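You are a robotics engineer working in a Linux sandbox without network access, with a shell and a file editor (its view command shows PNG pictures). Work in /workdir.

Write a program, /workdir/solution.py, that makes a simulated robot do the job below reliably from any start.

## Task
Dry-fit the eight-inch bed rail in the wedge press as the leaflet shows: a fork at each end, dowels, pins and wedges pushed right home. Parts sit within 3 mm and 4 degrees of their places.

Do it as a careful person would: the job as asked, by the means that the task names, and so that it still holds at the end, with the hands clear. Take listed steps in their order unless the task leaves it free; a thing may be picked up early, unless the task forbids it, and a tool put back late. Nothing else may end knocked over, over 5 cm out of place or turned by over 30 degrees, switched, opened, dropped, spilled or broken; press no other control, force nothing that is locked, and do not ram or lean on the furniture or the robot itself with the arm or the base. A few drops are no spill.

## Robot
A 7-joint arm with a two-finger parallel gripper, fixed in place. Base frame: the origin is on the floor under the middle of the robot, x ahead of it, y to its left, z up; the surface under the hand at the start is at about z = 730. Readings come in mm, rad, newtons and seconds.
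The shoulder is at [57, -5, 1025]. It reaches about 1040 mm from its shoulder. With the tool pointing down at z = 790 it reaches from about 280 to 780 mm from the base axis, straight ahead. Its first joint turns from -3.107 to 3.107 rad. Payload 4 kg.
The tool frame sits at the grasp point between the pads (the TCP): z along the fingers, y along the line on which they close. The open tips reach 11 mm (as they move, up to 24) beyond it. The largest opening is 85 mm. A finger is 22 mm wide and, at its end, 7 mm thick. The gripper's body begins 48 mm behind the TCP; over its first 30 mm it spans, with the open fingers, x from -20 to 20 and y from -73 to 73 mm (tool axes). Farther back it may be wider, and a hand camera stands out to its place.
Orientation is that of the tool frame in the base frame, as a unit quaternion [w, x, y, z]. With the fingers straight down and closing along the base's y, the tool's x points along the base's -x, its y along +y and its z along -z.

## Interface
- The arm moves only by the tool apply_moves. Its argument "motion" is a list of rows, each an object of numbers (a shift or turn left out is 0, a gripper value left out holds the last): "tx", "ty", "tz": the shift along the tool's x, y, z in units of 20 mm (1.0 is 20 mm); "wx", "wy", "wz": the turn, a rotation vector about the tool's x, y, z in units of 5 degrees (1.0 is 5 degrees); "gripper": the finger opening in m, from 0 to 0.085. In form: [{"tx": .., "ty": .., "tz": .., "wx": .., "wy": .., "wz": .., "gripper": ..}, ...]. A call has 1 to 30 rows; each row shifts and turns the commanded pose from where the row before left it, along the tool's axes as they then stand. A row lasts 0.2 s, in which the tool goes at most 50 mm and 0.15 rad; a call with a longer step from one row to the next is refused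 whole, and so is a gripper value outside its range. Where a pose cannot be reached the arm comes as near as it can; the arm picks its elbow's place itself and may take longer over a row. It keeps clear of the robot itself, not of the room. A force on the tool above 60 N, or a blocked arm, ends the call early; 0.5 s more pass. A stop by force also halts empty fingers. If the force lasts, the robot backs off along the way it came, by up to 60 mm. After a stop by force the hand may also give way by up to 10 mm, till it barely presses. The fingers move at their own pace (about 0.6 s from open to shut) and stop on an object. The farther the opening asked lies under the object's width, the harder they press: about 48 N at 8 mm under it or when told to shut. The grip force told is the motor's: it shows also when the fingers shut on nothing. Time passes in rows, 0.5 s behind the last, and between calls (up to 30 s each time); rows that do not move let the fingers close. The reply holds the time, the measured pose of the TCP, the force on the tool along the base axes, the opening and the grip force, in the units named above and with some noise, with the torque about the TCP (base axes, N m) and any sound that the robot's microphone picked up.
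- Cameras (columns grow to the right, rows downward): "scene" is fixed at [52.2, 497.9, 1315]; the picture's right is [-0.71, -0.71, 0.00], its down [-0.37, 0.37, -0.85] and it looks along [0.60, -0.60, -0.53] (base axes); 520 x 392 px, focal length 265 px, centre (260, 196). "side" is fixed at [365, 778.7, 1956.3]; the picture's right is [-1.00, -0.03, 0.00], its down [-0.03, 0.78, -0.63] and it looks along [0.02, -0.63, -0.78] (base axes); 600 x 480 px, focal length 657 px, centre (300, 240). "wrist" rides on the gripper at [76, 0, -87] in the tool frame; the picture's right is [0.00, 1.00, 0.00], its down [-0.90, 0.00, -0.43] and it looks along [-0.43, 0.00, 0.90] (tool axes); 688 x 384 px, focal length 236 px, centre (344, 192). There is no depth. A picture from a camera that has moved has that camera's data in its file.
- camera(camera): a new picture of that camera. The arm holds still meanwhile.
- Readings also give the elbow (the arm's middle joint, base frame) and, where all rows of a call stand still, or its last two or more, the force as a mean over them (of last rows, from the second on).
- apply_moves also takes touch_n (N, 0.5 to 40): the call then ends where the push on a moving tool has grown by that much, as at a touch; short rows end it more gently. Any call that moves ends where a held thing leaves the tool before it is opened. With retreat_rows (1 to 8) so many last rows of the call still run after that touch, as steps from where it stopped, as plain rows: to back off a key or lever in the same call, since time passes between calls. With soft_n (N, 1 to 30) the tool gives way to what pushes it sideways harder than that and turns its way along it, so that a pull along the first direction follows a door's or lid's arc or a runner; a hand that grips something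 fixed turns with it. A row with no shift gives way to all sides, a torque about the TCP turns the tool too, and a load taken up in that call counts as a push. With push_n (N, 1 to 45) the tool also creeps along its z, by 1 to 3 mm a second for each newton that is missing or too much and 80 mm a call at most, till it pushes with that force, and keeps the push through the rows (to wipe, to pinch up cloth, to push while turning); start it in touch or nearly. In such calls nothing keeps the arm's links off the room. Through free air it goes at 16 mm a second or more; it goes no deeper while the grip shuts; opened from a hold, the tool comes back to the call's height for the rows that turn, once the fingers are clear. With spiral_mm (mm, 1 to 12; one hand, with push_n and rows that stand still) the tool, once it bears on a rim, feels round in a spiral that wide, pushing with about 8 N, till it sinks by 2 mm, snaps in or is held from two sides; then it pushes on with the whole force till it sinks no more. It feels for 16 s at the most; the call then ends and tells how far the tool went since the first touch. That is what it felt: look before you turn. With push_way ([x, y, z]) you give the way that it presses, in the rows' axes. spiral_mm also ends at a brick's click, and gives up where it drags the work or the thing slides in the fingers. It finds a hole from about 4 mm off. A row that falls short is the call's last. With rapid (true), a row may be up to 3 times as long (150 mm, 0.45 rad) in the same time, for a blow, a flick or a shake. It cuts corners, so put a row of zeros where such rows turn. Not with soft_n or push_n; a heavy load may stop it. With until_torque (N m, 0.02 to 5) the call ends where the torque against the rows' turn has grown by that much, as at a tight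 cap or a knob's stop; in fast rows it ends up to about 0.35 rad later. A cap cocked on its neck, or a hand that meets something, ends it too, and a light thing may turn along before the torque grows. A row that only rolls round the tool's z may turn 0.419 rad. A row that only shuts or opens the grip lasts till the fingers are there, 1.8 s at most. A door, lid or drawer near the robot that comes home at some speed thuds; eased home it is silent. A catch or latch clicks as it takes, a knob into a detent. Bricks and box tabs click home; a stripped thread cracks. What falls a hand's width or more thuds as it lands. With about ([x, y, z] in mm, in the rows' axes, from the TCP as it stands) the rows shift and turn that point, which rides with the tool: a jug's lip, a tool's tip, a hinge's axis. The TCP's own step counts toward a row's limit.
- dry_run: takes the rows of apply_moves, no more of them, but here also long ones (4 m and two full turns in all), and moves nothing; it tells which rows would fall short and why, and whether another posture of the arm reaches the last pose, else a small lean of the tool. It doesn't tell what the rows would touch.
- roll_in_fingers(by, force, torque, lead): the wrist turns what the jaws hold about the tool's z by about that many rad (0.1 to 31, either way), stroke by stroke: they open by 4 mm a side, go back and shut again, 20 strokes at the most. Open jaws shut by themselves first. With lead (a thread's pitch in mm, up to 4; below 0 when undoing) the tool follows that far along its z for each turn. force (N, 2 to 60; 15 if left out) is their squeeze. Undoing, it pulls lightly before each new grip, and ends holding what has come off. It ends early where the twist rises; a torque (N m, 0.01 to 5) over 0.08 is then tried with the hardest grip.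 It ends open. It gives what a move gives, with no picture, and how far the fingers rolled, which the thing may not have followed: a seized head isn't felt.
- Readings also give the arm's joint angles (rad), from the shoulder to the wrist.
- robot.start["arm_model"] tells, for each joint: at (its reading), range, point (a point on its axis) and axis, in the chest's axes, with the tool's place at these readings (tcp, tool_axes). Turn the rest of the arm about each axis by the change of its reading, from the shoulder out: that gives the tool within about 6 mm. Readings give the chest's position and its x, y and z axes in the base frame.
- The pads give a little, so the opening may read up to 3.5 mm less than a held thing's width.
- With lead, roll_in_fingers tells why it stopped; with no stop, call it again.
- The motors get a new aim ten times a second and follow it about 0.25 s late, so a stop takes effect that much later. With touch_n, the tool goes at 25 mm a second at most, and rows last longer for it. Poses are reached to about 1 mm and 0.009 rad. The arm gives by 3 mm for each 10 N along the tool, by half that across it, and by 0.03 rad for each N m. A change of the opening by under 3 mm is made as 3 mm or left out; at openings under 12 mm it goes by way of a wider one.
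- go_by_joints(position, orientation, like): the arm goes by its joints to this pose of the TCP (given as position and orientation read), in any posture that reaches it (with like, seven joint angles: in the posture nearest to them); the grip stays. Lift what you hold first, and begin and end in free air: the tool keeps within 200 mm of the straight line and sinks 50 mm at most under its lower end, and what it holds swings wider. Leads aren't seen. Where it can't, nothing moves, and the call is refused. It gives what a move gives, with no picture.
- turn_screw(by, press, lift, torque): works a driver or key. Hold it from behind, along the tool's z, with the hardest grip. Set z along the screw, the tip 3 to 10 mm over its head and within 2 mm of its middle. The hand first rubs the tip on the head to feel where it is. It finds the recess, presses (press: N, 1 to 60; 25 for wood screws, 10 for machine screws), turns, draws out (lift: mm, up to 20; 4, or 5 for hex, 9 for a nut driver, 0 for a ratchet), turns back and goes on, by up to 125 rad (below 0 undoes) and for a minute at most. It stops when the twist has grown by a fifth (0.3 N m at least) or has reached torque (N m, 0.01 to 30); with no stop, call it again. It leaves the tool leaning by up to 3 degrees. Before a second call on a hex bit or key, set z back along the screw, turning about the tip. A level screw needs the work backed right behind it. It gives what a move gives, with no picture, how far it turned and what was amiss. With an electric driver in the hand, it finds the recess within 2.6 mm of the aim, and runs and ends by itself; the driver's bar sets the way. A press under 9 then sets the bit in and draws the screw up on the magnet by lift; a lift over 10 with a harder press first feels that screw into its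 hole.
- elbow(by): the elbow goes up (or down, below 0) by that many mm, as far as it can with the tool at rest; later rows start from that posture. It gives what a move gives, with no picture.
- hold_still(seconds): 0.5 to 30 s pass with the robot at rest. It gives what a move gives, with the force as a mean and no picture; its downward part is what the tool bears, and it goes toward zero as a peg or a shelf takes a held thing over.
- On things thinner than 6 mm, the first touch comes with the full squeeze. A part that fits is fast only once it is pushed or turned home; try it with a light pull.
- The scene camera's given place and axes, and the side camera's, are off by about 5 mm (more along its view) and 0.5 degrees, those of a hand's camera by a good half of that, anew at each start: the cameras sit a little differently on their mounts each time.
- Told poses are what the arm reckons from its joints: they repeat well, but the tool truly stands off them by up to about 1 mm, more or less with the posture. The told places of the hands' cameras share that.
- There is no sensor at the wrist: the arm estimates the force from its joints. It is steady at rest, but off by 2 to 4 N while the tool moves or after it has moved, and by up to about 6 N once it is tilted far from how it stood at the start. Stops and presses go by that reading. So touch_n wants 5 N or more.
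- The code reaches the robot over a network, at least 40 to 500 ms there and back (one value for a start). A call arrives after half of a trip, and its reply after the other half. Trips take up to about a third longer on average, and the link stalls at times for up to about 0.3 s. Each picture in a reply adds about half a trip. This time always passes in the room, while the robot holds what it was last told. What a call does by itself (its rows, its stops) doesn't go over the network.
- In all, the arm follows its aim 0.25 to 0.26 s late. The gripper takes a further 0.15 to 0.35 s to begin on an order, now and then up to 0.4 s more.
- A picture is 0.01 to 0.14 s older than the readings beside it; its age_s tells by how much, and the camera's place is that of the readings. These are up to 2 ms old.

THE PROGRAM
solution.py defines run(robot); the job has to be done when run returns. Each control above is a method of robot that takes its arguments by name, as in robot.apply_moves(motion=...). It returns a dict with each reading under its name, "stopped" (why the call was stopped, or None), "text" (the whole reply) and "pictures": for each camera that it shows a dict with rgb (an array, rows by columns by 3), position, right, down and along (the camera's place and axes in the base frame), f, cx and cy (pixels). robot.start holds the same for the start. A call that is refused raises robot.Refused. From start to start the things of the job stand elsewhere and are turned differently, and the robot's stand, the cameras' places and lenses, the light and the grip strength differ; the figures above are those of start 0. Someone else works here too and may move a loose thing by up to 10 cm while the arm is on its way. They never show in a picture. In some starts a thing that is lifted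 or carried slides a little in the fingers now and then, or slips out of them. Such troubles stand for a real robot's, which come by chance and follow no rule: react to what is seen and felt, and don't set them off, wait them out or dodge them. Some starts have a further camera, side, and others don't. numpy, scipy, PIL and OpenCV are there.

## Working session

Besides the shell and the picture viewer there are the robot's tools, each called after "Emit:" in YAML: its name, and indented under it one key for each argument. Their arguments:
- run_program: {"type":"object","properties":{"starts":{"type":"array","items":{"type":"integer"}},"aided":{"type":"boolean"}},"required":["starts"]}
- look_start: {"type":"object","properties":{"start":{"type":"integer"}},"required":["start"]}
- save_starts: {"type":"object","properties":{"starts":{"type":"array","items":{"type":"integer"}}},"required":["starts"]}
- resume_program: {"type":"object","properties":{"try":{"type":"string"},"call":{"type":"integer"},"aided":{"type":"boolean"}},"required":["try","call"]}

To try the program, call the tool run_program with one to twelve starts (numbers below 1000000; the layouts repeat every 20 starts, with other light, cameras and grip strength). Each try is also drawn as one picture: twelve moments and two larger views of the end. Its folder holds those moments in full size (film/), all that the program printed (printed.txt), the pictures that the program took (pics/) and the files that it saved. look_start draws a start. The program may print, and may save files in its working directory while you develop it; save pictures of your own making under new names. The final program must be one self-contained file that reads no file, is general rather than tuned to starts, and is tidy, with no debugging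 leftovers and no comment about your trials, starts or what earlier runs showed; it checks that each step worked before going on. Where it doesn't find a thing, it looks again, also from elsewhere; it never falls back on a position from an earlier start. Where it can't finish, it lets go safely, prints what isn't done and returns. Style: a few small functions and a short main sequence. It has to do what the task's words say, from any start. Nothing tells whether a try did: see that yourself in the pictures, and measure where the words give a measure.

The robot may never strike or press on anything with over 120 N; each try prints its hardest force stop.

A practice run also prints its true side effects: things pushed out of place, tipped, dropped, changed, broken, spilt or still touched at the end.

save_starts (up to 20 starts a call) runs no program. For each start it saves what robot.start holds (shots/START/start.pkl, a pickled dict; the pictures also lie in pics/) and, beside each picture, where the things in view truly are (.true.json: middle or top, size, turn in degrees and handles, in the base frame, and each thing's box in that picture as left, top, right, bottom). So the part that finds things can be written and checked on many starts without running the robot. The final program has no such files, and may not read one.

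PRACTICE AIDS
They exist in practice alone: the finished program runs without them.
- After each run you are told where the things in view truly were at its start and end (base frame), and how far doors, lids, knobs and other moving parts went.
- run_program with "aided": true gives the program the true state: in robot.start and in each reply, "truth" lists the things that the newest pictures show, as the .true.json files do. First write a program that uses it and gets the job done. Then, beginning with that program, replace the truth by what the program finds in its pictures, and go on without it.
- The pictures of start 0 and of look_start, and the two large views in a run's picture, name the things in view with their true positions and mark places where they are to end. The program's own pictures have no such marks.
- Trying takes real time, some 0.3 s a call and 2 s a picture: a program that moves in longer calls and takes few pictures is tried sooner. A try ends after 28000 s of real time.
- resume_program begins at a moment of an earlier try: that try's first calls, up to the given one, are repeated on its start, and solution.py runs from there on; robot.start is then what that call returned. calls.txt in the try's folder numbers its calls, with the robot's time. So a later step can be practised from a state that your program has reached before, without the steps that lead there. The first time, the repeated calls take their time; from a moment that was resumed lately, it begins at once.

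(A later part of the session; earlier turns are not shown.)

```bash
cd /workdir && cat src/a_* src/b_* src/c_*
```

```text
"""Dry-fit the eight-inch bed rail in the wedge press.

Every part has a small solid model. The models are found in the hand camera's
pictures by colour and fitted to their edges, on the bench and in the fingers.
Lengths are in mm, angles in degrees, and poses are 4 x 4 matrices.
"""
import collections
import contextlib
import copy
import functools
import itertools

import cv2
import numpy as np
from numpy.linalg import inv, norm
from scipy.spatial.transform import Rotation

BENCH_Z = 730.0
BOTH = (1, -1)
FAR = 30.0


class Trouble(Exception):
    """A step did not work, and may be tried again."""


class Stuck(Exception):
    """The job can't be finished."""


# ---------------------------------------------------------------- geometry

def frame(place=(0, 0, 0), turn=(0, 0, 0)):
    """The pose with this position and this rotation vector."""
    pose = np.eye(4)
    pose[:3, :3] = Rotation.from_rotvec(np.radians(turn)).as_matrix()
    pose[:3, 3] = place
    return pose


def shift(x=0, y=0, z=0):
    return frame((x, y, z))


def spin(x=0, y=0, z=0):
    return frame(turn=(x, y, z))


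def unframe(pose):
    """Position and rotation vector of a pose, as six numbers."""
    return np.r_[pose[:3, 3], np.degrees(Rotation.from_matrix(pose[:3, :3]).as_rotvec())]


def tool_pose(place, yaw, tilt=0, lean=0):
    """Fingers down with the camera on the side of yaw, then tipped toward that side by tilt."""
    return frame(place, (0, 0, yaw)) @ spin(x=180) @ spin(lean, tilt)


def apply(pose, points):
    return np.asarray(points, float) @ pose[:3, :3].T + pose[:3, 3]


def unit(vectors):
    return vectors / (norm(vectors, axis=-1, keepdims=True) + 1e-12)


def heading(vector):
    return np.degrees(np.arctan2(vector[1], vector[0]))


def wrap(angle):
    return (angle + 180) % 360 - 180


class Solid:
    """A convex body between two matching rings of corners."""

    def __init__(self, ring_a, ring_b, round_sides=False):
        a, b = np.array(ring_a, float), np.array(ring_b, float)
        n, after = len(a), np.roll(np.arange(len(a)), -1)
        self.corners = np.vstack([a, b])
        ends = [np.cross(r[n // 3] - r[0], r[2 * n // 3] - r[0]) for r in (a, b)]
        normals = unit(np.vstack([np.cross(b[after] - a, b - a[after]), ends]))
        anchors = np.vstack([a, a[0], b[0]])
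        normals *= np.sign(np.sum(normals * (anchors - self.corners.mean(0)), 1))[:, None]
        self.planes = np.c_[normals, -np.sum(normals * anchors, 1)]
        self.edges = [edge for i, j in enumerate(after) for edge in (
            (a[i], a[j], normals[i], normals[n], True),
            (b[i], b[j], normals[i], normals[n + 1], True),
            (a[i], b[i], normals[i], normals[i - 1 if i else n - 1], not round_sides))]

    def heights(self, points):
        """How far each point lies outside each face."""
        return points @ self.planes[:, :3].T + self.planes[:, 3]

    def hides(self, points, eye):
        near, far = self.heights(points) + 0.15, self.heights(eye) + 0.15
        cut = near / (near - far + 1e-12)
        enter = np.where(near > 0, np.where(far < 0, cut, 2), 0).max(1)
        return enter < np.where((near < 0) & (far > 0), cut, 1).min(1)


def slab(outline, x):
    """The solid with this outline in y and z, between two values of x."""
    return Solid(*[[(end, y, z) for y, z in outline] for end in x])


def box(x, y, z):
    return slab([(y[0], z[0]), (y[1], z[0]), (y[1], z[1]), (y[0], z[1])], x)


def circle(centre, axis, radius, n=24):
    axis = unit(np.array(axis, float))
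    u = unit(np.cross(axis, (0, 1, 0) if abs(axis[1]) < 0.9 else (1, 0, 0)))
    angles = np.arange(n) * 2 * np.pi / n
    return centre + radius * (np.outer(np.cos(angles), u) + np.outer(np.sin(angles), np.cross(axis, u)))


def rod(start, end, radius, end_radius=None):
    axis = np.subtract(end, start)
    return Solid(circle(start, axis, radius), circle(end, axis, end_radius or radius), True)


class Shape:
    """Solids and hole mouths, with points along the edges that a camera can see."""

    def __init__(self, solids, holes=(), spacing=2.5, painted=None):
        self.solids, self.painted = solids, painted or self
        self.corners = np.vstack([solid.corners for solid in solids])
        self.middle = (self.corners.min(0) + self.corners.max(0)) / 2
        self.radius = norm(self.corners - self.middle, axis=1).max()
        edges = [edge for solid in solids for edge in solid.edges]
        for centre, normal, radius in holes:
            rim = circle(centre, normal, radius)
            edges += [(p, q, normal, normal, True) for p, q in zip(rim, np.roll(rim, 1, 0))]
        rows = []
        for p, q, face_a, face_b, sharp in edges:
            n = max(1, round(norm(q - p) / spacing))
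            rows += [np.r_[p + (q - p) * (i + 0.5) / n, unit(q - p), face_a, face_b, sharp, norm(q - p) / n]
                     for i in range(n)]
        rows = np.array(rows)
        filled = sum(self.distance(rows[:, :3] + 0.3 * (a * rows[:, 6:9] + b * rows[:, 9:12])) < -0.01
                     for a, b in ((1, -1), (-1, 1), (1, 1)))
        rows = rows[filled % 2 == 0]
        self.points, self.tangents, self.faces_a, self.faces_b = np.hsplit(rows[:, :12], 4)
        self.sharp, self.lengths = rows[:, 12] > 0, rows[:, 13]
        self.skin = self.points[np.unique(np.round(self.points / 7), axis=0, return_index=True)[1]]
        self.core = solids[0].corners.mean(0)

    def flesh(self):
        """Some points that lie well inside the painted body."""
        points = np.random.default_rng(0).uniform(self.corners.min(0), self.corners.max(0), (900, 3))
        return points[self.painted.distance(points) < -1][:20]

    def distance(self, points):
        """A lower bound of the points' distance from the shape, below 0 inside it."""
        return np.min([solid.heights(points).max(1) for solid in self.solids], 0)

    def facing(self, eye):
        """The numbers of the edge points that are turned to this eye."""
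        rays = unit(eye - self.points)
        a, b = np.sum(rays * self.faces_a, 1), np.sum(rays * self.faces_b, 1)
        return np.flatnonzero(np.where(self.sharp, np.maximum(a, b) > np.where(a == b, 0.25, 0.02), a * b < 0))

    def hides(self, points, eye):
        """Which of the points lie behind the shape for this eye."""
        near = norm(np.cross(unit(points - eye), self.middle - eye), axis=1) < self.radius
        if near.any():
            near[near] = np.any([solid.hides(points[near], eye) for solid in self.solids], 0)
        return near


def finger_reach(opening):
    """How far the finger tips stand beyond the TCP."""
    return np.interp(opening, (0, 10, 20, 32, 46, 60, 72, 85), (23.8, 24, 23.8, 23.1, 21.4, 18.7, 15.6, 11))


@functools.cache
def gripper_shape(opening):
    """The gripper's body and fingers, in the tool frame."""
    half, tip = opening / 2, finger_reach(opening)
    knuckle = np.interp(opening, (0, 46), (66, 76)), np.interp(opening, (0, 46, 85), (-62, -78, -95))
    solids = [box((-20, 20), (-42, 42), (-100, -49))]
    for s in BOTH:
        solids += [
            box((-11.3, 11.3), (s * half, s * (half + 7.5)), (tip - 38, tip)),
            slab([(s * (half + y), tip - z) for y, z in ((7, 2), (13, 8), (17, 40), (7, 40))], (-9, 9)),
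            slab([(s * (half + 1), tip - 43), (s * (half + 5), tip - 38), (s * (half + 33), tip - 43),
                  (s * knuckle[0], knuckle[1]), (s * 8, -80)], (-17, 17))]
    return Shape(solids, spacing=6)


WRIST_SHAPE = Shape(
    [rod((0, 0, -92), (0, 0, -300), 40), box((-54, -25), (-18, 18), (-127, -80)),
     box((40, 86), (-48, 48), (-168, -136)),
     Solid(*[[(x, y, z) for x, z in ((60, -98), (91, -82), (103, -106), (72, -124))] for y in (-17, 17)])],
    spacing=6)

# ---------------------------------------------------------------- the parts
# Frames have z up and x along the press. The press's y points to the robot.

POST_X, POST_INNER, POST_OUTER, POST_FRONT, POST_TOP = 173.1, 158.2, 188.0, 30.2, 295.0
BASE_TOP, BLOCK_TOP, PIN_Z, FORK_X = 18.0, 55.5, 273.6, 128.0
WIDE, NARROW, FORK_SLOT, FORK_HEIGHT, BATTEN_HEIGHT = 133.0, 70.0, 90.0, 104.0, 22.0
DOWEL_HOLES = (-120, 120, -72, 72, -24, 24)

PRESS = Shape(
    [box((-200, 200), (-55, 55), (0, BASE_TOP))]
    + [box((a * 55.4, a * 104.7), (b * 10.5, b * 39.8), (BASE_TOP, BLOCK_TOP)) for a in BOTH for b in BOTH]
    + [box((a * POST_INNER, a * POST_OUTER), (b * 10.3, b * POST_FRONT), (BASE_TOP, POST_TOP))
       for a in BOTH for b in BOTH]
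    + [box((a * 151.8, a * POST_OUTER), (-10.3, 10.3), (BASE_TOP, 57)) for a in BOTH],
    [((a * POST_X, b * y, PIN_Z), (0, b * side, 0), 5.4)
     for a in BOTH for b in BOTH for y, side in ((POST_FRONT, 1), (10.3, -1))])
WIDE_BOARD = Shape([box((-150, 150), (-9.8, 9.8), (0, WIDE))], [((x, 0, WIDE), (0, 0, 1), 4.95) for x in DOWEL_HOLES])
NARROW_BOARD = Shape([box((-150, 150), (-9.7, 9.7), (0, NARROW))])
BATTEN = Shape([box((-156.8, 156.8), (-16, 16), (0, BATTEN_HEIGHT))]
               + [box((a * 156.8, a * 218), (-9.4, 9.4), (0, BATTEN_HEIGHT)) for a in BOTH])
FORK = Shape([box((-14.7, 14.7), (-23, 23), (FORK_SLOT, FORK_HEIGHT))]
             + [box((-14.7, 14.7), (b * 10.6, b * 23), (0, FORK_SLOT)) for b in BOTH], spacing=1.5)
WEDGE = Shape([box((0, 24), (-16, 16), (0, 20)),
               Solid(*[[(-66.3, y, 0), (0, y, 0), (0, y, 12), (-66.3, y, 6)] for y in (-8.8, 8.8)])], spacing=1.5)
KNOB = Shape([rod((0, 0, 0), (22.3, 0, 0), 10.7)])
PIN = Shape(KNOB.solids + [rod((0, 0, 0), (-69, 0, 0), 4.9), rod((-69, 0, 0), (-72.5, 0, 0), 4.9, 3)],
            spacing=1.5, painted=KNOB)
DOWEL = Shape([rod((0, 0, 3), (0, 0, 41), 4.65), rod((0, 0, 3), (0, 0, 0.2), 4.65, 3.2),
               rod((0, 0, 41), (0, 0, 43.8), 4.65, 3.2)], spacing=1.5)
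DOWEL_BLOCK = Shape([box((-60, 60), (-38, 38), (0, 18))])
PIN_CRADLE = Shape([box((-45, 45), (-24, 24), (0, 26))])
DOWEL_SEATS = [(x, y, 4) for x in (44, 0, -44) for y in (22, -22)]
LEAFLET = Shape([slab([(0, 1), (-152, 264), (-153, 263.4), (-1, 0.4)], (-212, 212))], spacing=6)
BENCH = Shape([box((-830, 430), (-275, 235), (-40, 0))], spacing=999)
WALL_AND_SHELVES = Shape([box((-900, 700), (-400, -280), (-40, 900)), box((-900, -335), (420, 900), (-40, 900))],
                         spacing=999)
RACK = Shape([box((259, 391), (y - 15, y + 15), (0, 38)) for y in (-78, 122)], spacing=6)
ROBOT_COLUMN = Shape([rod((60, 0, 600), (60, 0, 1120), 60)], spacing=25)

# A tone is log(red / green), log(green / blue) and log(green). A colour runs from a shaded to a lit tone.
TONES = np.float32([[1, 0, 0], [-1, 1, 1], [0, -1, 0]])
MAT_TONE = (-0.25, -0.32, -2.21)
PINE = (0.58, 0.86, -2.8), (0.28, 0.52, -0.4)
BEECH = (0.40, 0.68, -2.2), (0.23, 0.42, -0.4)
CHERRY = (0.85, 0.77, -3.1), (0.38, 0.47, -0.4)
MAPLE = (0.16, 0.31, -1.2), (0.10, 0.27, 0.0)
WALNUT = (0.77, 0.50, -4.7), (0.69, 0.49, -2.6)
BLUE = (-1.0, -1.07, -3.1), (-0.65, -0.81, -1.4)
RED = (1.55, 0.33, -3.1), (1.0, 0.20, -1.4)


class Thing:
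    """A part or a fixture. While it is held, grip is its pose in the tool frame."""

    def __init__(self, name, shape, colour=None, rise=0, pose=None):
        self.name, self.shape, self.colour, self.rest = name, shape, colour, shift(z=rise)
        self.pose, self.grip, self.hides_others, self.axis = pose, None, True, np.zeros(3)

    def pose_at(self, tool):
        return self.pose if self.grip is None else tool @ self.grip

    def put(self, pose):
        """Set the grip of a held thing, else the pose."""
        self.pose, self.grip = (pose, None) if self.grip is None else (self.pose, pose)

    @property
    def centre(self):
        return apply(self.pose, self.shape.middle)

    def lies_as(self, pose):
        """Whether the thing takes up about the same room as at that pose, and the same way up unless it is round."""
        corners, others = apply(self.pose, self.shape.corners), apply(pose, self.shape.corners)
        return (norm(corners[:, None] - others, axis=2).min(1).max() < 6 + self.shape.radius / 8
                and (self.axis.any() or self.pose[:3, 2] @ pose[:3, 2] > 0))

    def distance(self, points):
        """A lower bound of the nearest point's distance from the thing, up to FAR."""
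        local, corners = apply(inv(self.pose), points), self.shape.corners
        near = local[np.all((local > corners.min(0) - FAR) & (local < corners.max(0) + FAR), 1)]
        return min(FAR, self.shape.distance(near).min()) if len(near) else FAR

    def pivot(self, tool):
        """The level frame that small moves of the thing are told in: at its middle, or between the pads."""
        at = self.pose @ frame(self.shape.middle) if self.grip is None else tool @ shift(z=14)
        return inv(self.pose_at(tool)) @ frame(at[:3, 3], (0, 0, heading(at[:3, 1]) - 90))

    def gap(self, *others):
        """The least distance from the other things, up to FAR."""
        near = [t for t in others if norm(self.centre - t.centre) < self.shape.radius + t.shape.radius + FAR]
        return min((a.distance(apply(b.pose, b.shape.skin)) for t in near for a, b in ((self, t), (t, self))),
                   default=FAR)


# A hold has the tool's pose in the part's frame. Its play tells how readily the part swings in the fingers.
Hold = collections.namedtuple("Hold", "penalty tool width opening play")

HALF_TURN = [np.eye(4), spin(z=180)]
ROLLS = [spin(x=angle) for angle in (0, 15, -15)]
SPINS = [spin(z=angle) for angle in range(0, 360, 30)]
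LENGTHWISE, CROSSWISE = (0, 180), (90, -90)


def holds(pinch, width, bite, yaws=LENGTHWISE, penalty=0, play=0.25):
    """Holds from above that close on this point of a part, with the finger tips going bite beyond it."""
    return [Hold(penalty + abs(tilt) / 2 + 14 - room,
                 tool_pose(pinch, yaw, tilt) @ shift(z=bite - finger_reach(width)), width, width + room, play)
            for tilt in (-30, -25, -20, -10, 0, 10, 20, 25, 30) for yaw in yaws for room in (14, 7)]


def holds_all_round(pinch, width, turn=(0, 0, 0), bites=(7, 3), penalty=0):
    """Holds from all sides that close on this point along the turned y, with the pads' middles or their corners."""
    spots = [(0, bite) for bite in bites] + [(side * 8.9, 2.2) for side in BOTH]
    return [Hold(penalty + 24 - bite - room + abs(aside) / 3, frame(pinch, turn) @ tool_pose((0, 0, 0), yaw, tilt)
                 @ shift(aside, 0, bite - finger_reach(width)), width, width + room, 0.25)
            for tilt in range(-180, 180, 15) for yaw in LENGTHWISE for room in (12, 5) for aside, bite in spots]


class Part(Thing):
    """A loose thing, with what is known of its kind.

    back: where it is pushed home.  spare: holds that serve only to set it down in the open.
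    rise: its height where it is laid out.  falls: the turns in which it may come to lie.
    turns: moves that leave it the same.  axis: that of a round part."""

    def __init__(self, name, shape, colour, back, holds, spare=(), rise=0, falls=(), turns=HALF_TURN, axis=(0, 0, 0)):
        super().__init__(name, shape, colour, rise)
        self.holds, self.spare = [sorted(choices, key=lambda hold: hold.penalty) for choices in (holds, spare or holds)]
        self.lies = [shift(z=-apply(turn, shape.corners)[:, 2].min()) @ turn for turn in [np.eye(4), *falls]]
        self.back, self.turns, self.axis, self.long = back, turns, np.array(axis), shape.radius > 100
        self.hold, self.origin, self.tried, self.lost = None, None, (), False

    def lay(self):
        """Take out the roll of a round part, and lay the part flat on a side that it nearly lies on."""
        pose = max((self.pose @ spin(*self.axis * angle) for angle in range(360)), key=lambda p: p[2, 2] - p[2, 0])
        up = max(((pose @ turn)[:3, :3] @ rest[2, :3] for turn in self.turns for rest in self.lies), key=lambda v: v[2])
        middle = frame(self.centre)
        self.pose = middle @ spin(*np.degrees(np.cross(up, (0, 0, 1))) * (up[2] > 0.993)) @ inv(middle) @ pose


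def make_parts():
    ends = [np.eye(4), frame((0, 0, 44), (0, 180, 0))]
    flips = [frame((0, 0, BATTEN_HEIGHT), turn) for turn in ((180, 0, 0), (0, 180, 0))]
    kinds = {
        Part("wide board", WIDE_BOARD, CHERRY, (0, 0, WIDE), holds((0, 0, WIDE - 17), 20, 17, play=1), rise=4): 1,
        Part("narrow board", NARROW_BOARD, CHERRY, (0, 0, NARROW), holds((0, 0, NARROW - 17), 20, 17, play=1),
             rise=4): 1,
        Part("batten", BATTEN, MAPLE, (0, 0, BATTEN_HEIGHT), holds((0, 0, 15), 32, 9, play=1),
             turns=HALF_TURN + flips): 1,
        Part("fork", FORK, WALNUT, (0, 0, FORK_HEIGHT), holds((0, 0, 90), 46, 13),
             holds_all_round((0, 0, 90), 46, bites=(12, 5)) + holds_all_round((0, 0, 45), 46, bites=(12, 5))
             + holds_all_round((0, 0, 95), 30, (0, 0, 90), (12, 5)),
             falls=[spin(y=90), spin(x=90), spin(y=180)]): 2,
        Part("wedge", WEDGE, RED, (25, 0, 20), holds((15, 0, 13), 32, 7),
             holds((12, 0, 16), 24, 2.5, CROSSWISE) + holds((12, 0, 16), 24, 2.5, (72, -72, 108, -108), 6)
             + holds_all_round((12, 0, 10), 32) + holds_all_round((12, 0, 16), 24, (0, 0, 90), (3,))
             + holds_all_round((12, 0, 10), 20, (90, 0, 0), (7, -3))
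             + holds_all_round((-16, 0, 5), 17.6, bites=(3,), penalty=10),
             falls=[spin(y=90), spin(y=-6.2) @ spin(x=90), spin(y=-6.2) @ spin(x=-90), spin(y=-12) @ spin(x=180)],
             turns=[np.eye(4)]): 2,
        Part("pin", PIN, BLUE, (23.2, 0, 10.7), holds((14, 0, 0), 22, 10) + holds((14, 0, 0), 22, 4.5, penalty=25),
             holds_all_round((11, 0, 0), 22) + holds_all_round((-25, 0, 0), 10, bites=(3,)),
             rise=25, falls=[spin(y=-4.8)], turns=ROLLS, axis=(1, 0, 0)): 2,
        Part("dowel", DOWEL, BEECH, (0, 0, 44),
             holds((0, 0, 33), 10, 10, play=0.01) + holds_all_round((0, 0, 37), 10, bites=(3,), penalty=50),
             holds_all_round((0, 0, 24), 10, bites=(3,)) + holds_all_round((0, 0, 37), 10, bites=(3,))
             + holds_all_round((0, 0, 22), 44, (90, 0, 0), (3,), 20),
             rise=4, falls=[spin(y=90)], turns=[end @ turn for end in ends for turn in SPINS],
             axis=(0, 0, 1)): len(DOWEL_HOLES)}
    return [copy.copy(part) for part, count in kinds.items() for _ in range(count)]

# ---------------------------------------------------------------- the arm

SHOULDER, UPPER_ARM, FOREARM, WRIST = np.array([60.0, 0.0, 1025.0]), 420.8, 314.4, 309.5


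def bearing(place):
    return heading(place - SHOULDER)


def tool_angles(tool):
    """The yaw, tilt and lean of a tool pose, with the yaw unwrapped as the last joint turns."""
    x, y, z, w = Rotation.from_matrix((tool @ spin(x=180))[:3, :3]).as_quat()
    yaw = np.degrees(2 * np.arctan2(z, w))
    lean, tilt, _ = unframe(spin(x=180) @ spin(z=-yaw) @ tool)[3:]
    return np.array([bearing(tool[:3, 3]) + wrap(yaw - bearing(tool[:3, 3])), tilt, lean])


def forearm(tool):
    """Elbow and wrist for this tool pose, or None if the joints don't reach it with ease."""
    to_wrist = tool[:3, 3] - WRIST * tool[:3, 2] - SHOULDER
    span = norm(to_wrist)
    if not 256 < span < 726 or norm(to_wrist[:2]) < 150:
        return None
    across = unit(np.cross((0, 0, 1), to_wrist))
    along = (span ** 2 + UPPER_ARM ** 2 - FOREARM ** 2) / (2 * span)
    elbow = unit(to_wrist) * along + np.cross(unit(to_wrist), across) * np.sqrt(UPPER_ARM ** 2 - along ** 2)
    lower = unit(to_wrist - elbow)
    hinge = np.cross(lower, tool[:3, 2])
    roll = np.degrees(np.arctan2(hinge @ tool[:3, 0], -hinge @ tool[:3, 1]))
    if hinge @ across < 0.12 or lower @ tool[:3, 2] < -0.39 or abs(roll) > 165:
        return None
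    return SHOULDER + elbow, SHOULDER + to_wrist


def between(start, end, step, turn):
    """Tool poses after start up to end, at most step mm and turn degrees apart."""
    a, b = [np.r_[pose[:3, 3], tool_angles(pose)] for pose in (start, end)]
    n = int(np.ceil(max(norm((b - a)[:3]) / step, norm((b - a)[3:]) / turn, 1e-3)))
    return [tool_pose(v[:3], *v[3:]) for v in np.linspace(a, b, n + 1)[1:]]


class Arm:
    """Moves the tool through poses, and keeps track of the pose that it was last told."""

    def __init__(self, robot):
        self.robot = robot
        self.reading, self.offset = robot.start, np.eye(4)
        self.aim = self.tool

    @property
    def tool(self):
        pose = frame(self.reading["position"])
        pose[:3, :3] = Rotation.from_quat(np.roll(self.reading["orientation"], -1)).as_matrix()
        return self.offset @ pose

    @property
    def opening(self):
        return self.reading["opening"]

    @property
    def force(self):
        return np.array(self.reading["wrist_force"])

    def register(self, offset):
        """Take this as the way from the told poses to the true ones."""
        self.aim, self.offset = offset @ inv(self.offset) @ self.aim, offset

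    def follow(self, poses, **options):
        """Go through the poses, one a row. Tells whether the arm came through without a stop."""
        for first in range(0, len(poses), 30):
            rows, passed = [], [self.aim]
            for pose in poses[first:first + 30]:
                row = np.round(unframe(inv(self.aim) @ pose) / (20, 20, 20, 5, 5, 5), 2)
                rows.append(dict(zip(("tx", "ty", "tz", "wx", "wy", "wz"), row.tolist())))
                passed += [self.aim @ frame(row[:3] * 20 * k, row[3:] * 5 * k) for k in np.linspace(0, 1, 41)[1:]]
                self.aim = passed[-1]
            self.reading = self.robot.apply_moves(motion=rows, **options)
            if self.reading["stopped"] or "out of reach" in self.reading["text"]:
                place = self.tool[:3, 3]
                self.aim = min(passed, key=lambda pose: norm(pose[:3, 3] - place))
                if norm(self.aim[:3, 3] - place) > 3:
                    self.aim = self.tool
                return False
        return True

    def move(self, *goals, step=30, turn=6.5, **options):
        """Go to the goals on straight lines."""
        legs = zip((self.aim,) + goals, goals)
        return self.follow([pose for a, b in legs for pose in between(a, b, step, turn)], **options)

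    def settle(self):
        """In free air the tool stands at its aim, but for the arm's scatter."""
        misses = zip(unframe(inv(self.aim) @ self.tool).reshape(2, 3), (1.2, 0.6))
        self.aim = self.aim @ frame(*[miss * (0.35 if norm(miss) < scatter else 1) for miss, scatter in misses])

    def glide(self, *goals, **options):
        """Go through free air."""
        if not self.move(*goals, **options):
            raise Trouble(f"the arm was stopped on its way: {self.reading['stopped']}")
        self.settle()

    def shove(self, home, way, enough, limit):
        """Push toward home in small steps, and steer against the arm's sideways give. Gives the distance left.

        The push ends at the limit's force, or where less than enough is left and it meets a firm stop."""
        rest, left = self.force, (home - self.tool)[:3, 3] @ way
        for _ in range(30):
            aim = frame((3 - left) * way) @ home @ inv(self.tool) @ self.aim
            moved, before = self.move(aim, step=5), left
            force, left = (rest - self.force) @ way, (home - self.tool)[:3, 3] @ way
            print(f"  press {left:.1f}/{force:.0f}", moved, unframe(inv(home) @ self.tool), home[:3, :3].T @ (self.force - rest)) #D
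            if not moved or force > limit or left < -4 or (left < enough and before - left < 1 and force > limit / 3):
                break
        return left

    def take_posture(self, pose):
        """Go to this pose by the joints, into the posture that the ways are planned for."""
        angle, told = bearing(pose[:3, 3]), inv(self.offset) @ pose
        with contextlib.suppress(self.robot.Refused):
            self.reading = self.robot.go_by_joints(
                position=told[:3, 3].tolist(),
                orientation=np.roll(Rotation.from_matrix(told[:3, :3]).as_quat(), 1).tolist(),
                like=np.radians([angle, 10, 0, 80, 0, 90, tool_angles(pose)[0] - angle]).tolist())
            self.aim = self.tool if self.reading["stopped"] else pose
        print("  POSTURE", self.reading["joint angles"], unframe(inv(pose) @ self.tool), self.reading["stopped"]) #D

    def lift_elbow(self):
        """The ways are planned for an elbow that stands over the line from shoulder to wrist."""
        joints = forearm(self.aim)
        if joints and norm(self.reading["elbow"] - joints[0]) > 50:
            print("  ELBOW", self.robot.n, norm(self.reading["elbow"] - joints[0]), self.reading["joint angles"]) #D
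            self.reading = self.robot.elbow(by=300)
            print("   ->", norm(self.reading["elbow"] - joints[0]), self.reading["joint angles"]) #D

    def set_fingers(self, opening):
        self.reading = self.robot.apply_moves(motion=[{"gripper": float(np.clip(opening, 0, 85)) / 1000}])
```

```bash
cd /workdir && cat src/d_* src/e_*
```

```text
# ---------------------------------------------------------------- seeing

def camera_pose(picture):
    pose = frame(picture["position"])
    pose[:3, :3] = Rotation.from_matrix(np.c_[picture["right"], picture["down"], picture["along"]]).as_matrix()
    return pose


class View:
    """A picture of the hand camera, with the pose of the tool that it was taken from."""

    def __init__(self, picture, tool, opening):
        self.tool, self.focal = tool, picture["f"]
        self.centre = np.array([picture["cx"], picture["cy"]]) - 0.5
        self.light = cv2.GaussianBlur((picture["rgb"] / np.float32(255)) ** 2.2, (0, 0), 0.6)
        self.tones = np.log(self.light + 0.002) @ TONES
        self.size = np.array(self.light.shape[1::-1])
        self.hand = Thing("hand", gripper_shape(round(opening)), pose=tool)

    def pixels(self, points):
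        """Where points that are given in the camera's frame lie in the picture."""
        return points[..., :2] / np.maximum(points[..., 2:], 1) * self.focal + self.centre

    def shows(self, points):
        pixels = self.pixels(points)
        return (points[:, 2] > 20) & np.all((pixels > 3) & (pixels < self.size - 4), 1)

    def index(self, pixels):
        return pixels.round().astype(int) @ (1, self.size[0])

    def blank(self, image, shape, pose):
        """Clear the pixels of a shape that has this pose in the camera's frame."""
        for corners in (apply(pose, solid.corners) for solid in shape.solids):
            if corners[:, 2].min() > 2:
                cv2.fillConvexPoly(image, cv2.convexHull(self.pixels(corners).astype(np.int32)), 0)

    def sample(self, image, pixels, kind=cv2.INTER_LINEAR):
        return cv2.remap(image, pixels.astype(np.float32), None, kind, borderMode=cv2.BORDER_REPLICATE)

    def edges_near(self, pixels, normals, reach):
        """Offset and sharpness of the likeliest edge on the normal through each pixel."""
        steps = np.arange(-reach - 1, reach + 1.01, 0.5)
        lines = pixels[:, None] + steps[:, None] * normals[:, None]
        light = sum(self.sample(self.light, lines + k * normals[:, None, ::-1] * (1, -1), cv2.INTER_CUBIC)
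                    for k in (-1, 0, 1)) / 3
        slope, contrast = [norm(v[:, 2:] - v[:, :-2], axis=2) for v in (light, 255 * np.abs(light) ** (1 / 2.2))]
        peaks = (slope[:, 1:-1] >= slope[:, :-2]) & (slope[:, 1:-1] > slope[:, 2:])
        merit = peaks * np.minimum(contrast[:, 1:-1], 30) * np.exp(-(steps[2:-2] / reach) ** 2)
        rows, best = np.arange(len(pixels)), merit.argmax(1)
        a, b, c = (slope[rows, best + k] for k in range(3))
        offsets = steps[best + 2] + np.clip(0.25 * (a - c) / (a - 2 * b + c - 1e-9), -0.5, 0.5)
        return offsets, np.clip((contrast[rows, best + 1] - 4) / 14, 0, 1) * (merit.max(1) > 0)


class Sight:
    """Finds the things in views. It knows them all, as they hide each other."""

    def __init__(self, things, mount):
        self.things, self.told_mount, self.mount = things, mount, mount
        self.cast, self.clarity = np.zeros(3, np.float32), 1.0

    def in_camera(self, thing, view):
        return inv(view.tool @ self.mount) @ thing.pose_at(view.tool)

    def unhidden(self, points, view):
        """Which of these points in the camera's frame can be seen."""
        clear = view.shows(points)
        for thing in [view.hand] + [t for t in self.things if t.pose is not None]:
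            back = inv(self.in_camera(thing, view))
            if clear.any():
                clear[clear] = ~thing.shape.hides(apply(back, points[clear]), back[:3, 3])
        return clear

    def visible_edges(self, thing, view):
        pose = self.in_camera(thing, view)
        facing = thing.shape.facing(inv(pose)[:3, 3])
        return facing[self.unhidden(apply(pose, thing.shape.points[facing]), view)]

    def measure(self, thing, seen, reach, pivot):
        """For edge points: how they move with the thing and the mount, their offset, sharpness and length."""
        shape, rows = thing.shape, [np.zeros((0, 15))]
        for view, chosen in seen:
            if len(chosen):
                pose = self.in_camera(thing, view)
                points = apply(pose, shape.points[chosen])
                pixels = view.pixels(points)
                along = (view.pixels(points + 0.1 * shape.tangents[chosen] @ pose[:3, :3].T) - pixels) * 10
                normals = unit(along)[:, ::-1] * (-1, 1)
                pull = np.c_[normals, -np.sum(normals * points[:, :2], 1) / points[:, 2]] * view.focal / points[:, 2:]
                own, arms = pull @ (pose @ pivot)[:3, :3], apply(inv(pivot), shape.points[chosen])
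                rows.append(np.c_[own, np.radians(np.cross(arms, own)), -pull, np.radians(np.cross(pull, points)),
                                  *view.edges_near(pixels, normals, reach),
                                  norm(along, axis=1) * shape.lengths[chosen]])
        return np.vstack(rows)[:, :12], *np.vstack(rows)[:, 12:].T

    def refine(self, thing, views, slack, reaches=(6, 4, 2.5, 1.5, 1.5), mount_slack=(1e-4, 1e-4)):
        """Fit the thing's pose to the edges. The slack tells how far it may be off, along and about level axes."""
        start, mount, step = thing.pose if thing.grip is None else thing.grip, self.mount, np.zeros(12)
        pivot, stiffness = thing.pivot(views[0].tool), np.diag(np.r_[slack, np.repeat(mount_slack, 3)] ** -2.0)
        for turn, reach in enumerate(reaches):
            if turn % 3 == 0:
                seen = [(view, self.visible_edges(thing, view)) for view in views]
            moves, offsets, sharpness, lengths = self.measure(thing, seen, reach, pivot)
            change = np.zeros(12)
            for scale in (2, 1, 0.5, 0.3):
                misses = (offsets - moves @ change) / (reach * scale)
                weighted = moves.T * sharpness * lengths / (1 + misses ** 2) ** 2 / (1.2 + lengths.sum() / 400)
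                change = np.linalg.solve(weighted @ moves + stiffness, weighted @ offsets - stiffness @ step)
            step += change
            thing.put(start @ pivot @ frame(step[:3], step[3:6]) @ inv(pivot))
            self.mount = mount @ frame(step[6:9], step[9:])

    def merit(self, thing, views, axis=None):
        """The share of the thing's edges that is found, or of those that tell its place along an axis."""
        seen = [(view, self.visible_edges(thing, view)) for view in views]
        moves, offsets, sharpness, lengths = self.measure(thing, seen, 1.5, thing.pivot(views[0].tool))
        if axis is not None:
            lengths = lengths * np.abs(moves[:, axis]) / np.abs(moves[:, axis]).max(initial=1e-6)
        found = np.minimum(2 * sharpness, 1) * (np.abs(offsets) < 0.8)
        return found @ lengths / (lengths.sum() + (20 if axis is None else 4)) / self.clarity

    def refit_held(self, part, view):
        """Fit a part in the fingers. It is taken to have slid down or swung only where that fits much better."""
        before, pivot, play = part.grip, part.pivot(view.tool), part.hold.play
        self.refine(part, [view], (0.2 * play, 0.3, 0.2, 0.01, 0.05, 0.1), (2.5, 1.5, 1.5))
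        fits = [(self.merit(part, [view], 2) + 0.17, part.grip)]
        for drop, swing in itertools.product(range(0, 22, 5), (0, 6 * play, -6 * play)):
            part.grip = before @ pivot @ spin(y=swing) @ shift(z=-drop) @ inv(pivot)
            slack = 0.3 if part.long else 8 * play, 0.4, 3, 0.01, 0.05 + 3 * play, 0.1
            self.refine(part, [view], slack, (8, 6, 4, 2.5, 1.5, 1.5))
            move = np.abs(unframe(inv(before @ pivot) @ part.grip @ pivot))
            doubt = (min(move[2], 8) + min(move[4], 5) / max(play, 0.25)) / 100
            fits.append((self.merit(part, [view], 2) - doubt, part.grip))
        part.grip = max(fits, key=lambda fit: fit[0])[1]

    def balance(self, views):
        """Learn the colour cast and the brightness from the mat, the bluest wide area at the bench's height."""
        points, tones = np.mgrid[0:700:15, -700:400:15, BENCH_Z:BENCH_Z + 1].reshape(3, -1).T, []
        for view in views:
            seen = apply(inv(view.tool @ self.mount), points)
            columns, rows = view.pixels(seen[self.unhidden(seen, view)]).astype(int).T
            tones.append(view.tones[rows, columns])
        tones = np.vstack(tones)
        warmth = tones[:, 0] + tones[:, 1]
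        self.cast = np.median(tones[warmth < np.percentile(warmth, 8) + 0.25], 0) - np.float32(MAT_TONE)

    def likeness(self, view, colour):
        """How well each pixel matches the colour, which bleaches where it is too bright for the camera."""
        logs = np.minimum((np.linspace(*colour, 16) + self.cast) @ inv(TONES), 0)
        level = view.tones @ inv(TONES).sum(1)
        expected = np.dstack([np.interp(level, logs.sum(1), tone) for tone in (logs @ TONES).T])
        spread = 0.1 + 0.06 * abs(colour[0][0]), 0.1 + 0.04 * abs(colour[0][1]), 0.35
        return np.float32(1 / (1 + (np.sum(((view.tones - expected) / spread) ** 2, 2) / 5) ** 3))

    def open_pixels(self, view, sought):
        """The pixels that show neither the hand nor a known thing that may hide the one sought."""
        mask = np.ones(view.light.shape[:2], np.float32)
        for thing in [view.hand] + [t for t in self.things if t.pose is not None and t is not sought]:
            if thing.hides_others:
                view.blank(mask, thing.shape, self.in_camera(thing, view))
        return mask

    def colour_slices(self, thing, views, planes, cells):
        """On each plane: how well the views agree that the thing's colour is there."""
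        totals = np.zeros((len(planes), cells[1], cells[0], 2), np.float32)
        for view in views:
            mask = self.open_pixels(view, thing)
            layers = np.dstack([mask * (1 - self.likeness(view, thing.colour)), mask])
            for total, plane in zip(totals, planes):
                rays = (inv(view.tool @ self.mount) @ plane)[:3, [0, 1, 3]]
                warp = np.vstack([rays[:2] * view.focal + np.outer(view.centre, rays[2]), rays[2]])
                ahead = rays[2, 0] * np.arange(cells[0]) + rays[2, 1] * np.arange(cells[1])[:, None] + rays[2, 2] > 20
                total += ahead[..., None] * cv2.warpPerspective(
                    layers, warp, cells, flags=cv2.INTER_LINEAR | cv2.WARP_INVERSE_MAP)
        return np.clip((totals[..., 1] - 1.5 * totals[..., 0] + 0.1) / (totals[..., 1] + 0.3), 0, 1)

    def guesses(self, thing, views, ground, span, rest):
        """Poses on the ground, at most span from its origin, where the colour has the thing's outline."""
        body = thing.shape.painted
        corners = apply(rest, body.corners)
        radius, low, high = norm(corners[:, :2], axis=1).max(), corners[:, 2].min(), corners[:, 2].max()
        cell, heights = np.clip(radius / 14, 1.5, 4), low + (high - low) * np.array([0.05, 0.5, 0.93])
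        half, n = np.ceil(np.divide(span, cell)).astype(int), int(radius / cell) + 5
        planes = [ground @ shift(*-half * cell, z) @ np.diag([cell, cell, 1, 1]) for z in heights]
        slices = self.colour_slices(thing, views, planes, tuple(2 * half + 1))
        grid = np.mgrid[-n:n + 1, -n:n + 1][::-1].reshape(2, -1).T * cell
        gaps = [body.distance(apply(inv(rest), np.c_[grid, np.full(len(grid), z)])).reshape(2 * n + 1, -1)
                for z in heights]
        masks = [(gap < 0, (gap > cell) & (gap < 4 * cell)) for gap in gaps]
        kernels = [np.float32(inside / inside.sum() - ring / ring.sum()) for inside, ring in masks]
        found = []
        for yaw in np.linspace(0, 360, int(3.2 * radius / cell), endpoint=False):
            turn = cv2.getRotationMatrix2D((n, n), -yaw, 1)
            score = np.mean([cv2.filter2D(layer, -1, cv2.warpAffine(kernel, turn, kernel.shape))
                             for layer, kernel in zip(slices, kernels)], 0)
            peaks = np.argwhere((score >= cv2.dilate(score, np.ones((9, 9)))) & (score > max(0.12, 0.6 * score.max())))
            found += [(score[row, column], ground @ frame((*((column, row) - half) * cell, 0), (0, 0, yaw)) @ rest)
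                      for row, column in peaks[np.argsort(-score[tuple(peaks.T)])[:4]]]
        return found

    def clues(self, thing, view):
        """Maps of what no known thing explains: edges in each of eight directions, and the thing's colour."""
        known, colour = np.zeros(view.light.shape[:2], np.uint8), self.likeness(view, thing.colour)
        for other in (t for t in self.things if t.pose is not None and t is not thing):
            pose = self.in_camera(other, view)
            for pixel in view.pixels(apply(pose, other.shape.points[self.visible_edges(other, view)])):
                cv2.circle(known, pixel.round().astype(int), 1, 1, 2)
            if other.name == thing.name:
                view.blank(colour, other.shape.painted, pose)
        dx, dy = [cv2.Sobel(255 * view.light ** (1 / 2.2), -1, *order, scale=1 / 8) for order in ((1, 0), (0, 1))]
        slopes = np.array([norm(dx * np.sin(angle) - dy * np.cos(angle), axis=2) for angle in np.arange(8) * np.pi / 8])
        edges = np.float32(np.clip((slopes - 2 * np.roll(slopes, 4, 0) - 2) / 8, 0, 1) * (1 - known))
        return np.array([cv2.blur(cv2.dilate(layer, np.ones((3, 3))), (3, 3)) for layer in edges] + [colour])

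    def stencil(self, thing, view):
        """Where 32 edge points and the flesh of the thing lie in the maps of clues, counted from its core."""
        shape, pose = thing.shape, self.in_camera(thing, view)
        facing = shape.facing(inv(pose)[:3, 3])
        a, b = [view.pixels(apply(pose, shape.points[facing] + k * shape.tangents[facing])) for k in (0, 0.1)]
        lengths = np.cumsum(norm(b - a, axis=1) * shape.lengths[facing])
        chosen = np.searchsorted(lengths, (np.arange(32) + 0.5) / 32 * lengths[-1])
        layers = np.r_[np.round(heading((b - a)[chosen].T) / 22.5) % 8, np.full(len(shape.flesh), 8)]
        pixels = np.vstack([a[chosen], view.pixels(apply(pose, shape.flesh))]) - view.pixels(apply(pose, shape.core))
        return layers.astype(int) * view.size.prod() + view.index(pixels)

    def tumbled(self, part, views, places):
        """Poses in any turn, with the part's core at one of the places, where its colour and edges show."""
        maps, found = [self.clues(part, view) for view in views], []
        seen = [apply(inv(view.tool @ self.mount), places) for view in views]
        at = np.array([view.index(view.pixels(points)) * view.shows(points) for view, points in zip(views, seen)])
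        tint = np.array([layers[8].flat[index] * (index > 0) for layers, index in zip(maps, at)])
        keep = np.flatnonzero(tint.sum(0) > 1.2)
        weights = np.array([self.unhidden(points[keep], view) for view, points in zip(views, seen)])
        weights = weights / (weights.sum(0) + 0.5)
        tinted = np.sum(tint[:, keep] * weights, 0) > 0.55
        keep, weights = keep[tinted], weights[:, tinted]
        tiles = np.round(places[keep] / 60) @ (1, 100, 10000)
        turns = np.random.default_rng(0).normal(size=(int(part.shape.radius ** 2 / (4 if part.axis.any() else 2)), 4))
        for tile, turn in itertools.product(set(tiles), Rotation.from_quat(turns).as_rotvec(degrees=True)):
            some, rest = keep[tiles == tile], spin(*turn) @ frame(-part.shape.core)
            part.pose, score = frame(places[some].mean(0)) @ rest, np.zeros(len(some))
            for view, layers, index, weight in zip(views, maps, at, weights[:, tiles == tile]):
                if weight.any() and self.in_camera(part, view)[2, 3] > 2 * part.shape.radius:
                    hits = layers.take(index[some, None] + self.stencil(part, view), mode="clip")
                    score += weight * hits[:, :32].mean(1) * hits[:, 32:].mean(1)
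            found.append((score.max(), frame(places[some[score.argmax()]]) @ rest))
        return found

    def ranked(self, thing, views, guesses, slack=(10, 10, 2, 0.03, 0.03, 10), tries=6):
        """Fit the thing from the best of these guesses that differ. Gives merits and poses, the best first."""
        fits, tried = [], []
        for score, thing.pose in sorted(guesses, key=lambda guess: -guess[0]):
            if not any(map(thing.lies_as, tried)):
                tried.append(thing.pose)
                self.refine(thing, views, slack, (8, 6, 5, 4, 3, 2.5, 1.5, 1.5))
                fits.append((score ** 0.25 * self.merit(thing, views), thing.pose))
            if len(fits) == tries:
                break
        return sorted(fits, key=lambda fit: -fit[0])

    def search(self, thing, views, ground, span):
        """Set the thing to its likeliest pose as it is laid out on the ground. Gives the merit of that pose."""
        fits = self.ranked(thing, views, self.guesses(thing, views, ground, span, thing.rest))
        merit, thing.pose = fits[0] if fits else (0, None)
        return merit

    def fit_freely(self, part, views):
        """Fit a part that may lie in any way."""
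        self.refine(part, views, (5, 5, 5, 10, 10, 10), (8, 6, 4, 3, 2.5, 1.5, 1.5))
        part.lay()
        self.refine(part, views, (5, 5, 5, 0.03, 0.03, 10), (3, 2, 1.5))

# ---------------------------------------------------------------- planning

MARGINS = (20, 12, 6, 3)


def polar(tool):
    return np.r_[bearing(tool[:3, 3]), norm((tool[:3, 3] - SHOULDER)[:2]), tool[2, 3], tool_angles(tool)]


def from_polar(angle, radius, z, yaw, tilt=0, lean=0):
    return tool_pose(apply(frame((*SHOULDER[:2], z), (0, 0, angle)), (radius, 0, 0)), yaw, tilt, lean)


def lookout(angle, twist=0):
    """A pose that is high over everything on the bench."""
    return from_polar(angle, 360, BENCH_Z + 440, angle + twist, 10)


def raised(tool, z, upright=False):
    """The reachable pose at this height that is nearest to being straight over the tool."""
    angle, radius, _, yaw, tilt, lean = polar(tool)
    for r in np.linspace(radius, 430, int(abs(radius - 430) / 15) + 2):
        pose = from_polar(angle, r, z, yaw, *(() if upright else (tilt, lean)))
        if forearm(pose) is not None and forearm(shift(z=8) @ pose) is not None:
            break
    return pose


def arc(start, end):
    """Poses on a way round the robot, without the start."""
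    a, b = polar(start), polar(end)
    return [from_polar(*v) for v in np.linspace(a, b, int(abs(b[0] - a[0]) / 15) + 2)[1:]]


class Space:
    """The room between obstacles, for the hand at some opening and what it holds."""

    def __init__(self, obstacles, opening, held=None):
        self.obstacles, self.hand, self.held = obstacles, gripper_shape(round(opening)), held

    def gap(self, tool):
        """The least distance of the obstacles from the hand, the forearm and the held thing."""
        joints = forearm(tool)
        if joints is None:
            return -FAR
        bodies = [Thing("hand", self.hand, pose=tool), Thing("wrist", WRIST_SHAPE, pose=tool)]
        if self.held is not None:
            bodies.append(Thing(self.held.name, self.held.shape, pose=self.held.pose_at(tool)))
        link = np.linspace(*joints, 12)
        return min([body.gap(*self.obstacles) for body in bodies]
                   + [thing.shape.distance(apply(inv(thing.pose), link)).min() - 50
                      for thing in self.obstacles if thing.shape in (PRESS, LEAFLET, WALL_AND_SHELVES)])

    def clear(self, poses, margin):
        steps = [p for a, b in zip(poses, poses[1:]) for p in between(a, b, 14, 4)]
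        return all(self.gap(pose) > margin for k in (7, 3, 5, 1, 6, 2, 4, 0) for pose in steps[k::8])

    def climb(self, tool, z, margin, upright=False):
        """A way from the tool up to this height, straight or after a step aside, or None."""
        least = min(margin, self.gap(tool) - 1)
        steps = [(0, 0)] + list(itertools.product((25, 60), (180, 135, -135, 90, -90, 45, -45, 0)))
        for distance, angle in steps:
            aside = frame(apply(spin(z=bearing(tool[:3, 3]) + angle), (distance, 0, 0))) @ tool
            way = [tool, aside, raised(aside, z, upright)]
            if self.gap(way[-1]) > margin and self.clear(way, least):
                return way
        return None

    def route(self, start, goal, floor):
        """Poses that lead to the goal and cross over as low as may be, but not under the floor."""
        heights = np.arange(max(start[2, 3], goal[2, 3], floor), BENCH_Z + 500, 35)
        for margin, z, upright in itertools.product(MARGINS, heights, (False, True)):
            up = self.climb(start, z, margin, upright)
            down = up and self.climb(goal, z, margin, upright)
            if down and self.clear(up[-1:] + arc(up[-1], down[-1]), margin):
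                return up + up[-1:] + arc(up[-1], down[-1]) + down[::-1]
        raise Trouble("there is no clear way for the arm")

    def cost(self, poses):
        """How awkward these poses are: tight, steep, or with the last joint turned far."""
        steepness, gap = np.degrees(np.arccos(np.clip(-poses[0][2, 2], -1, 1))), 8
        for pose in poses:
            gap = min(gap, self.gap(pose)) if steepness < 65 else 0
            if gap <= 1:
                return np.inf
        twist = abs(tool_angles(poses[0])[0] - bearing(poses[0][:3, 3]))
        return 3 * (8 - gap) + max(0, steepness - 35) / 3 + twist / 100


Plan = collections.namedtuple("Plan", "cost part pose hold")


def grasps(part, choices, obstacles):
    """Plans for picking the part up with those of the holds that there is room for. What was tried costs more."""
    for hold in choices:
        space, poses = Space(obstacles, hold.opening), [part.pose @ turn for turn in part.turns]
        costs = [space.cost([tool, tool @ shift(z=-22), tool @ shift(z=-45), shift(z=45) @ tool])
                 + sum(12 for old in part.tried if norm(unframe(inv(old) @ tool)) < 18) for tool in poses @ hold.tool]
        if min(costs) < np.inf:
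            yield Plan(hold.penalty + min(costs), part, poses[np.argmin(costs)], hold)


def best_plan(picks, seat, obstacles):
    """The one of these plans that best suits the seat too, or None.

    Its pose is the part's, turned so that the hold sets it into the seat as it is."""
    best = Plan(np.inf, None, None, None)
    for cost, part, pose, hold in picks:
        if hold.penalty >= best.cost:
            break
        for turn in seat.turns if cost < best.cost else ():
            total = cost + Space(obstacles, hold.width + 8).cost([on @ turn @ hold.tool for on in seat.path()[::-1]])
            if total < best.cost:
                best = Plan(total, part, pose @ inv(turn), hold._replace(tool=turn @ hold.tool))
    return best if best.part else None


def plan_fitting(part, seat, obstacles):
    """The best plan that takes the part straight to the seat, or None."""
    return best_plan(grasps(part, part.holds, obstacles), seat, obstacles)
```

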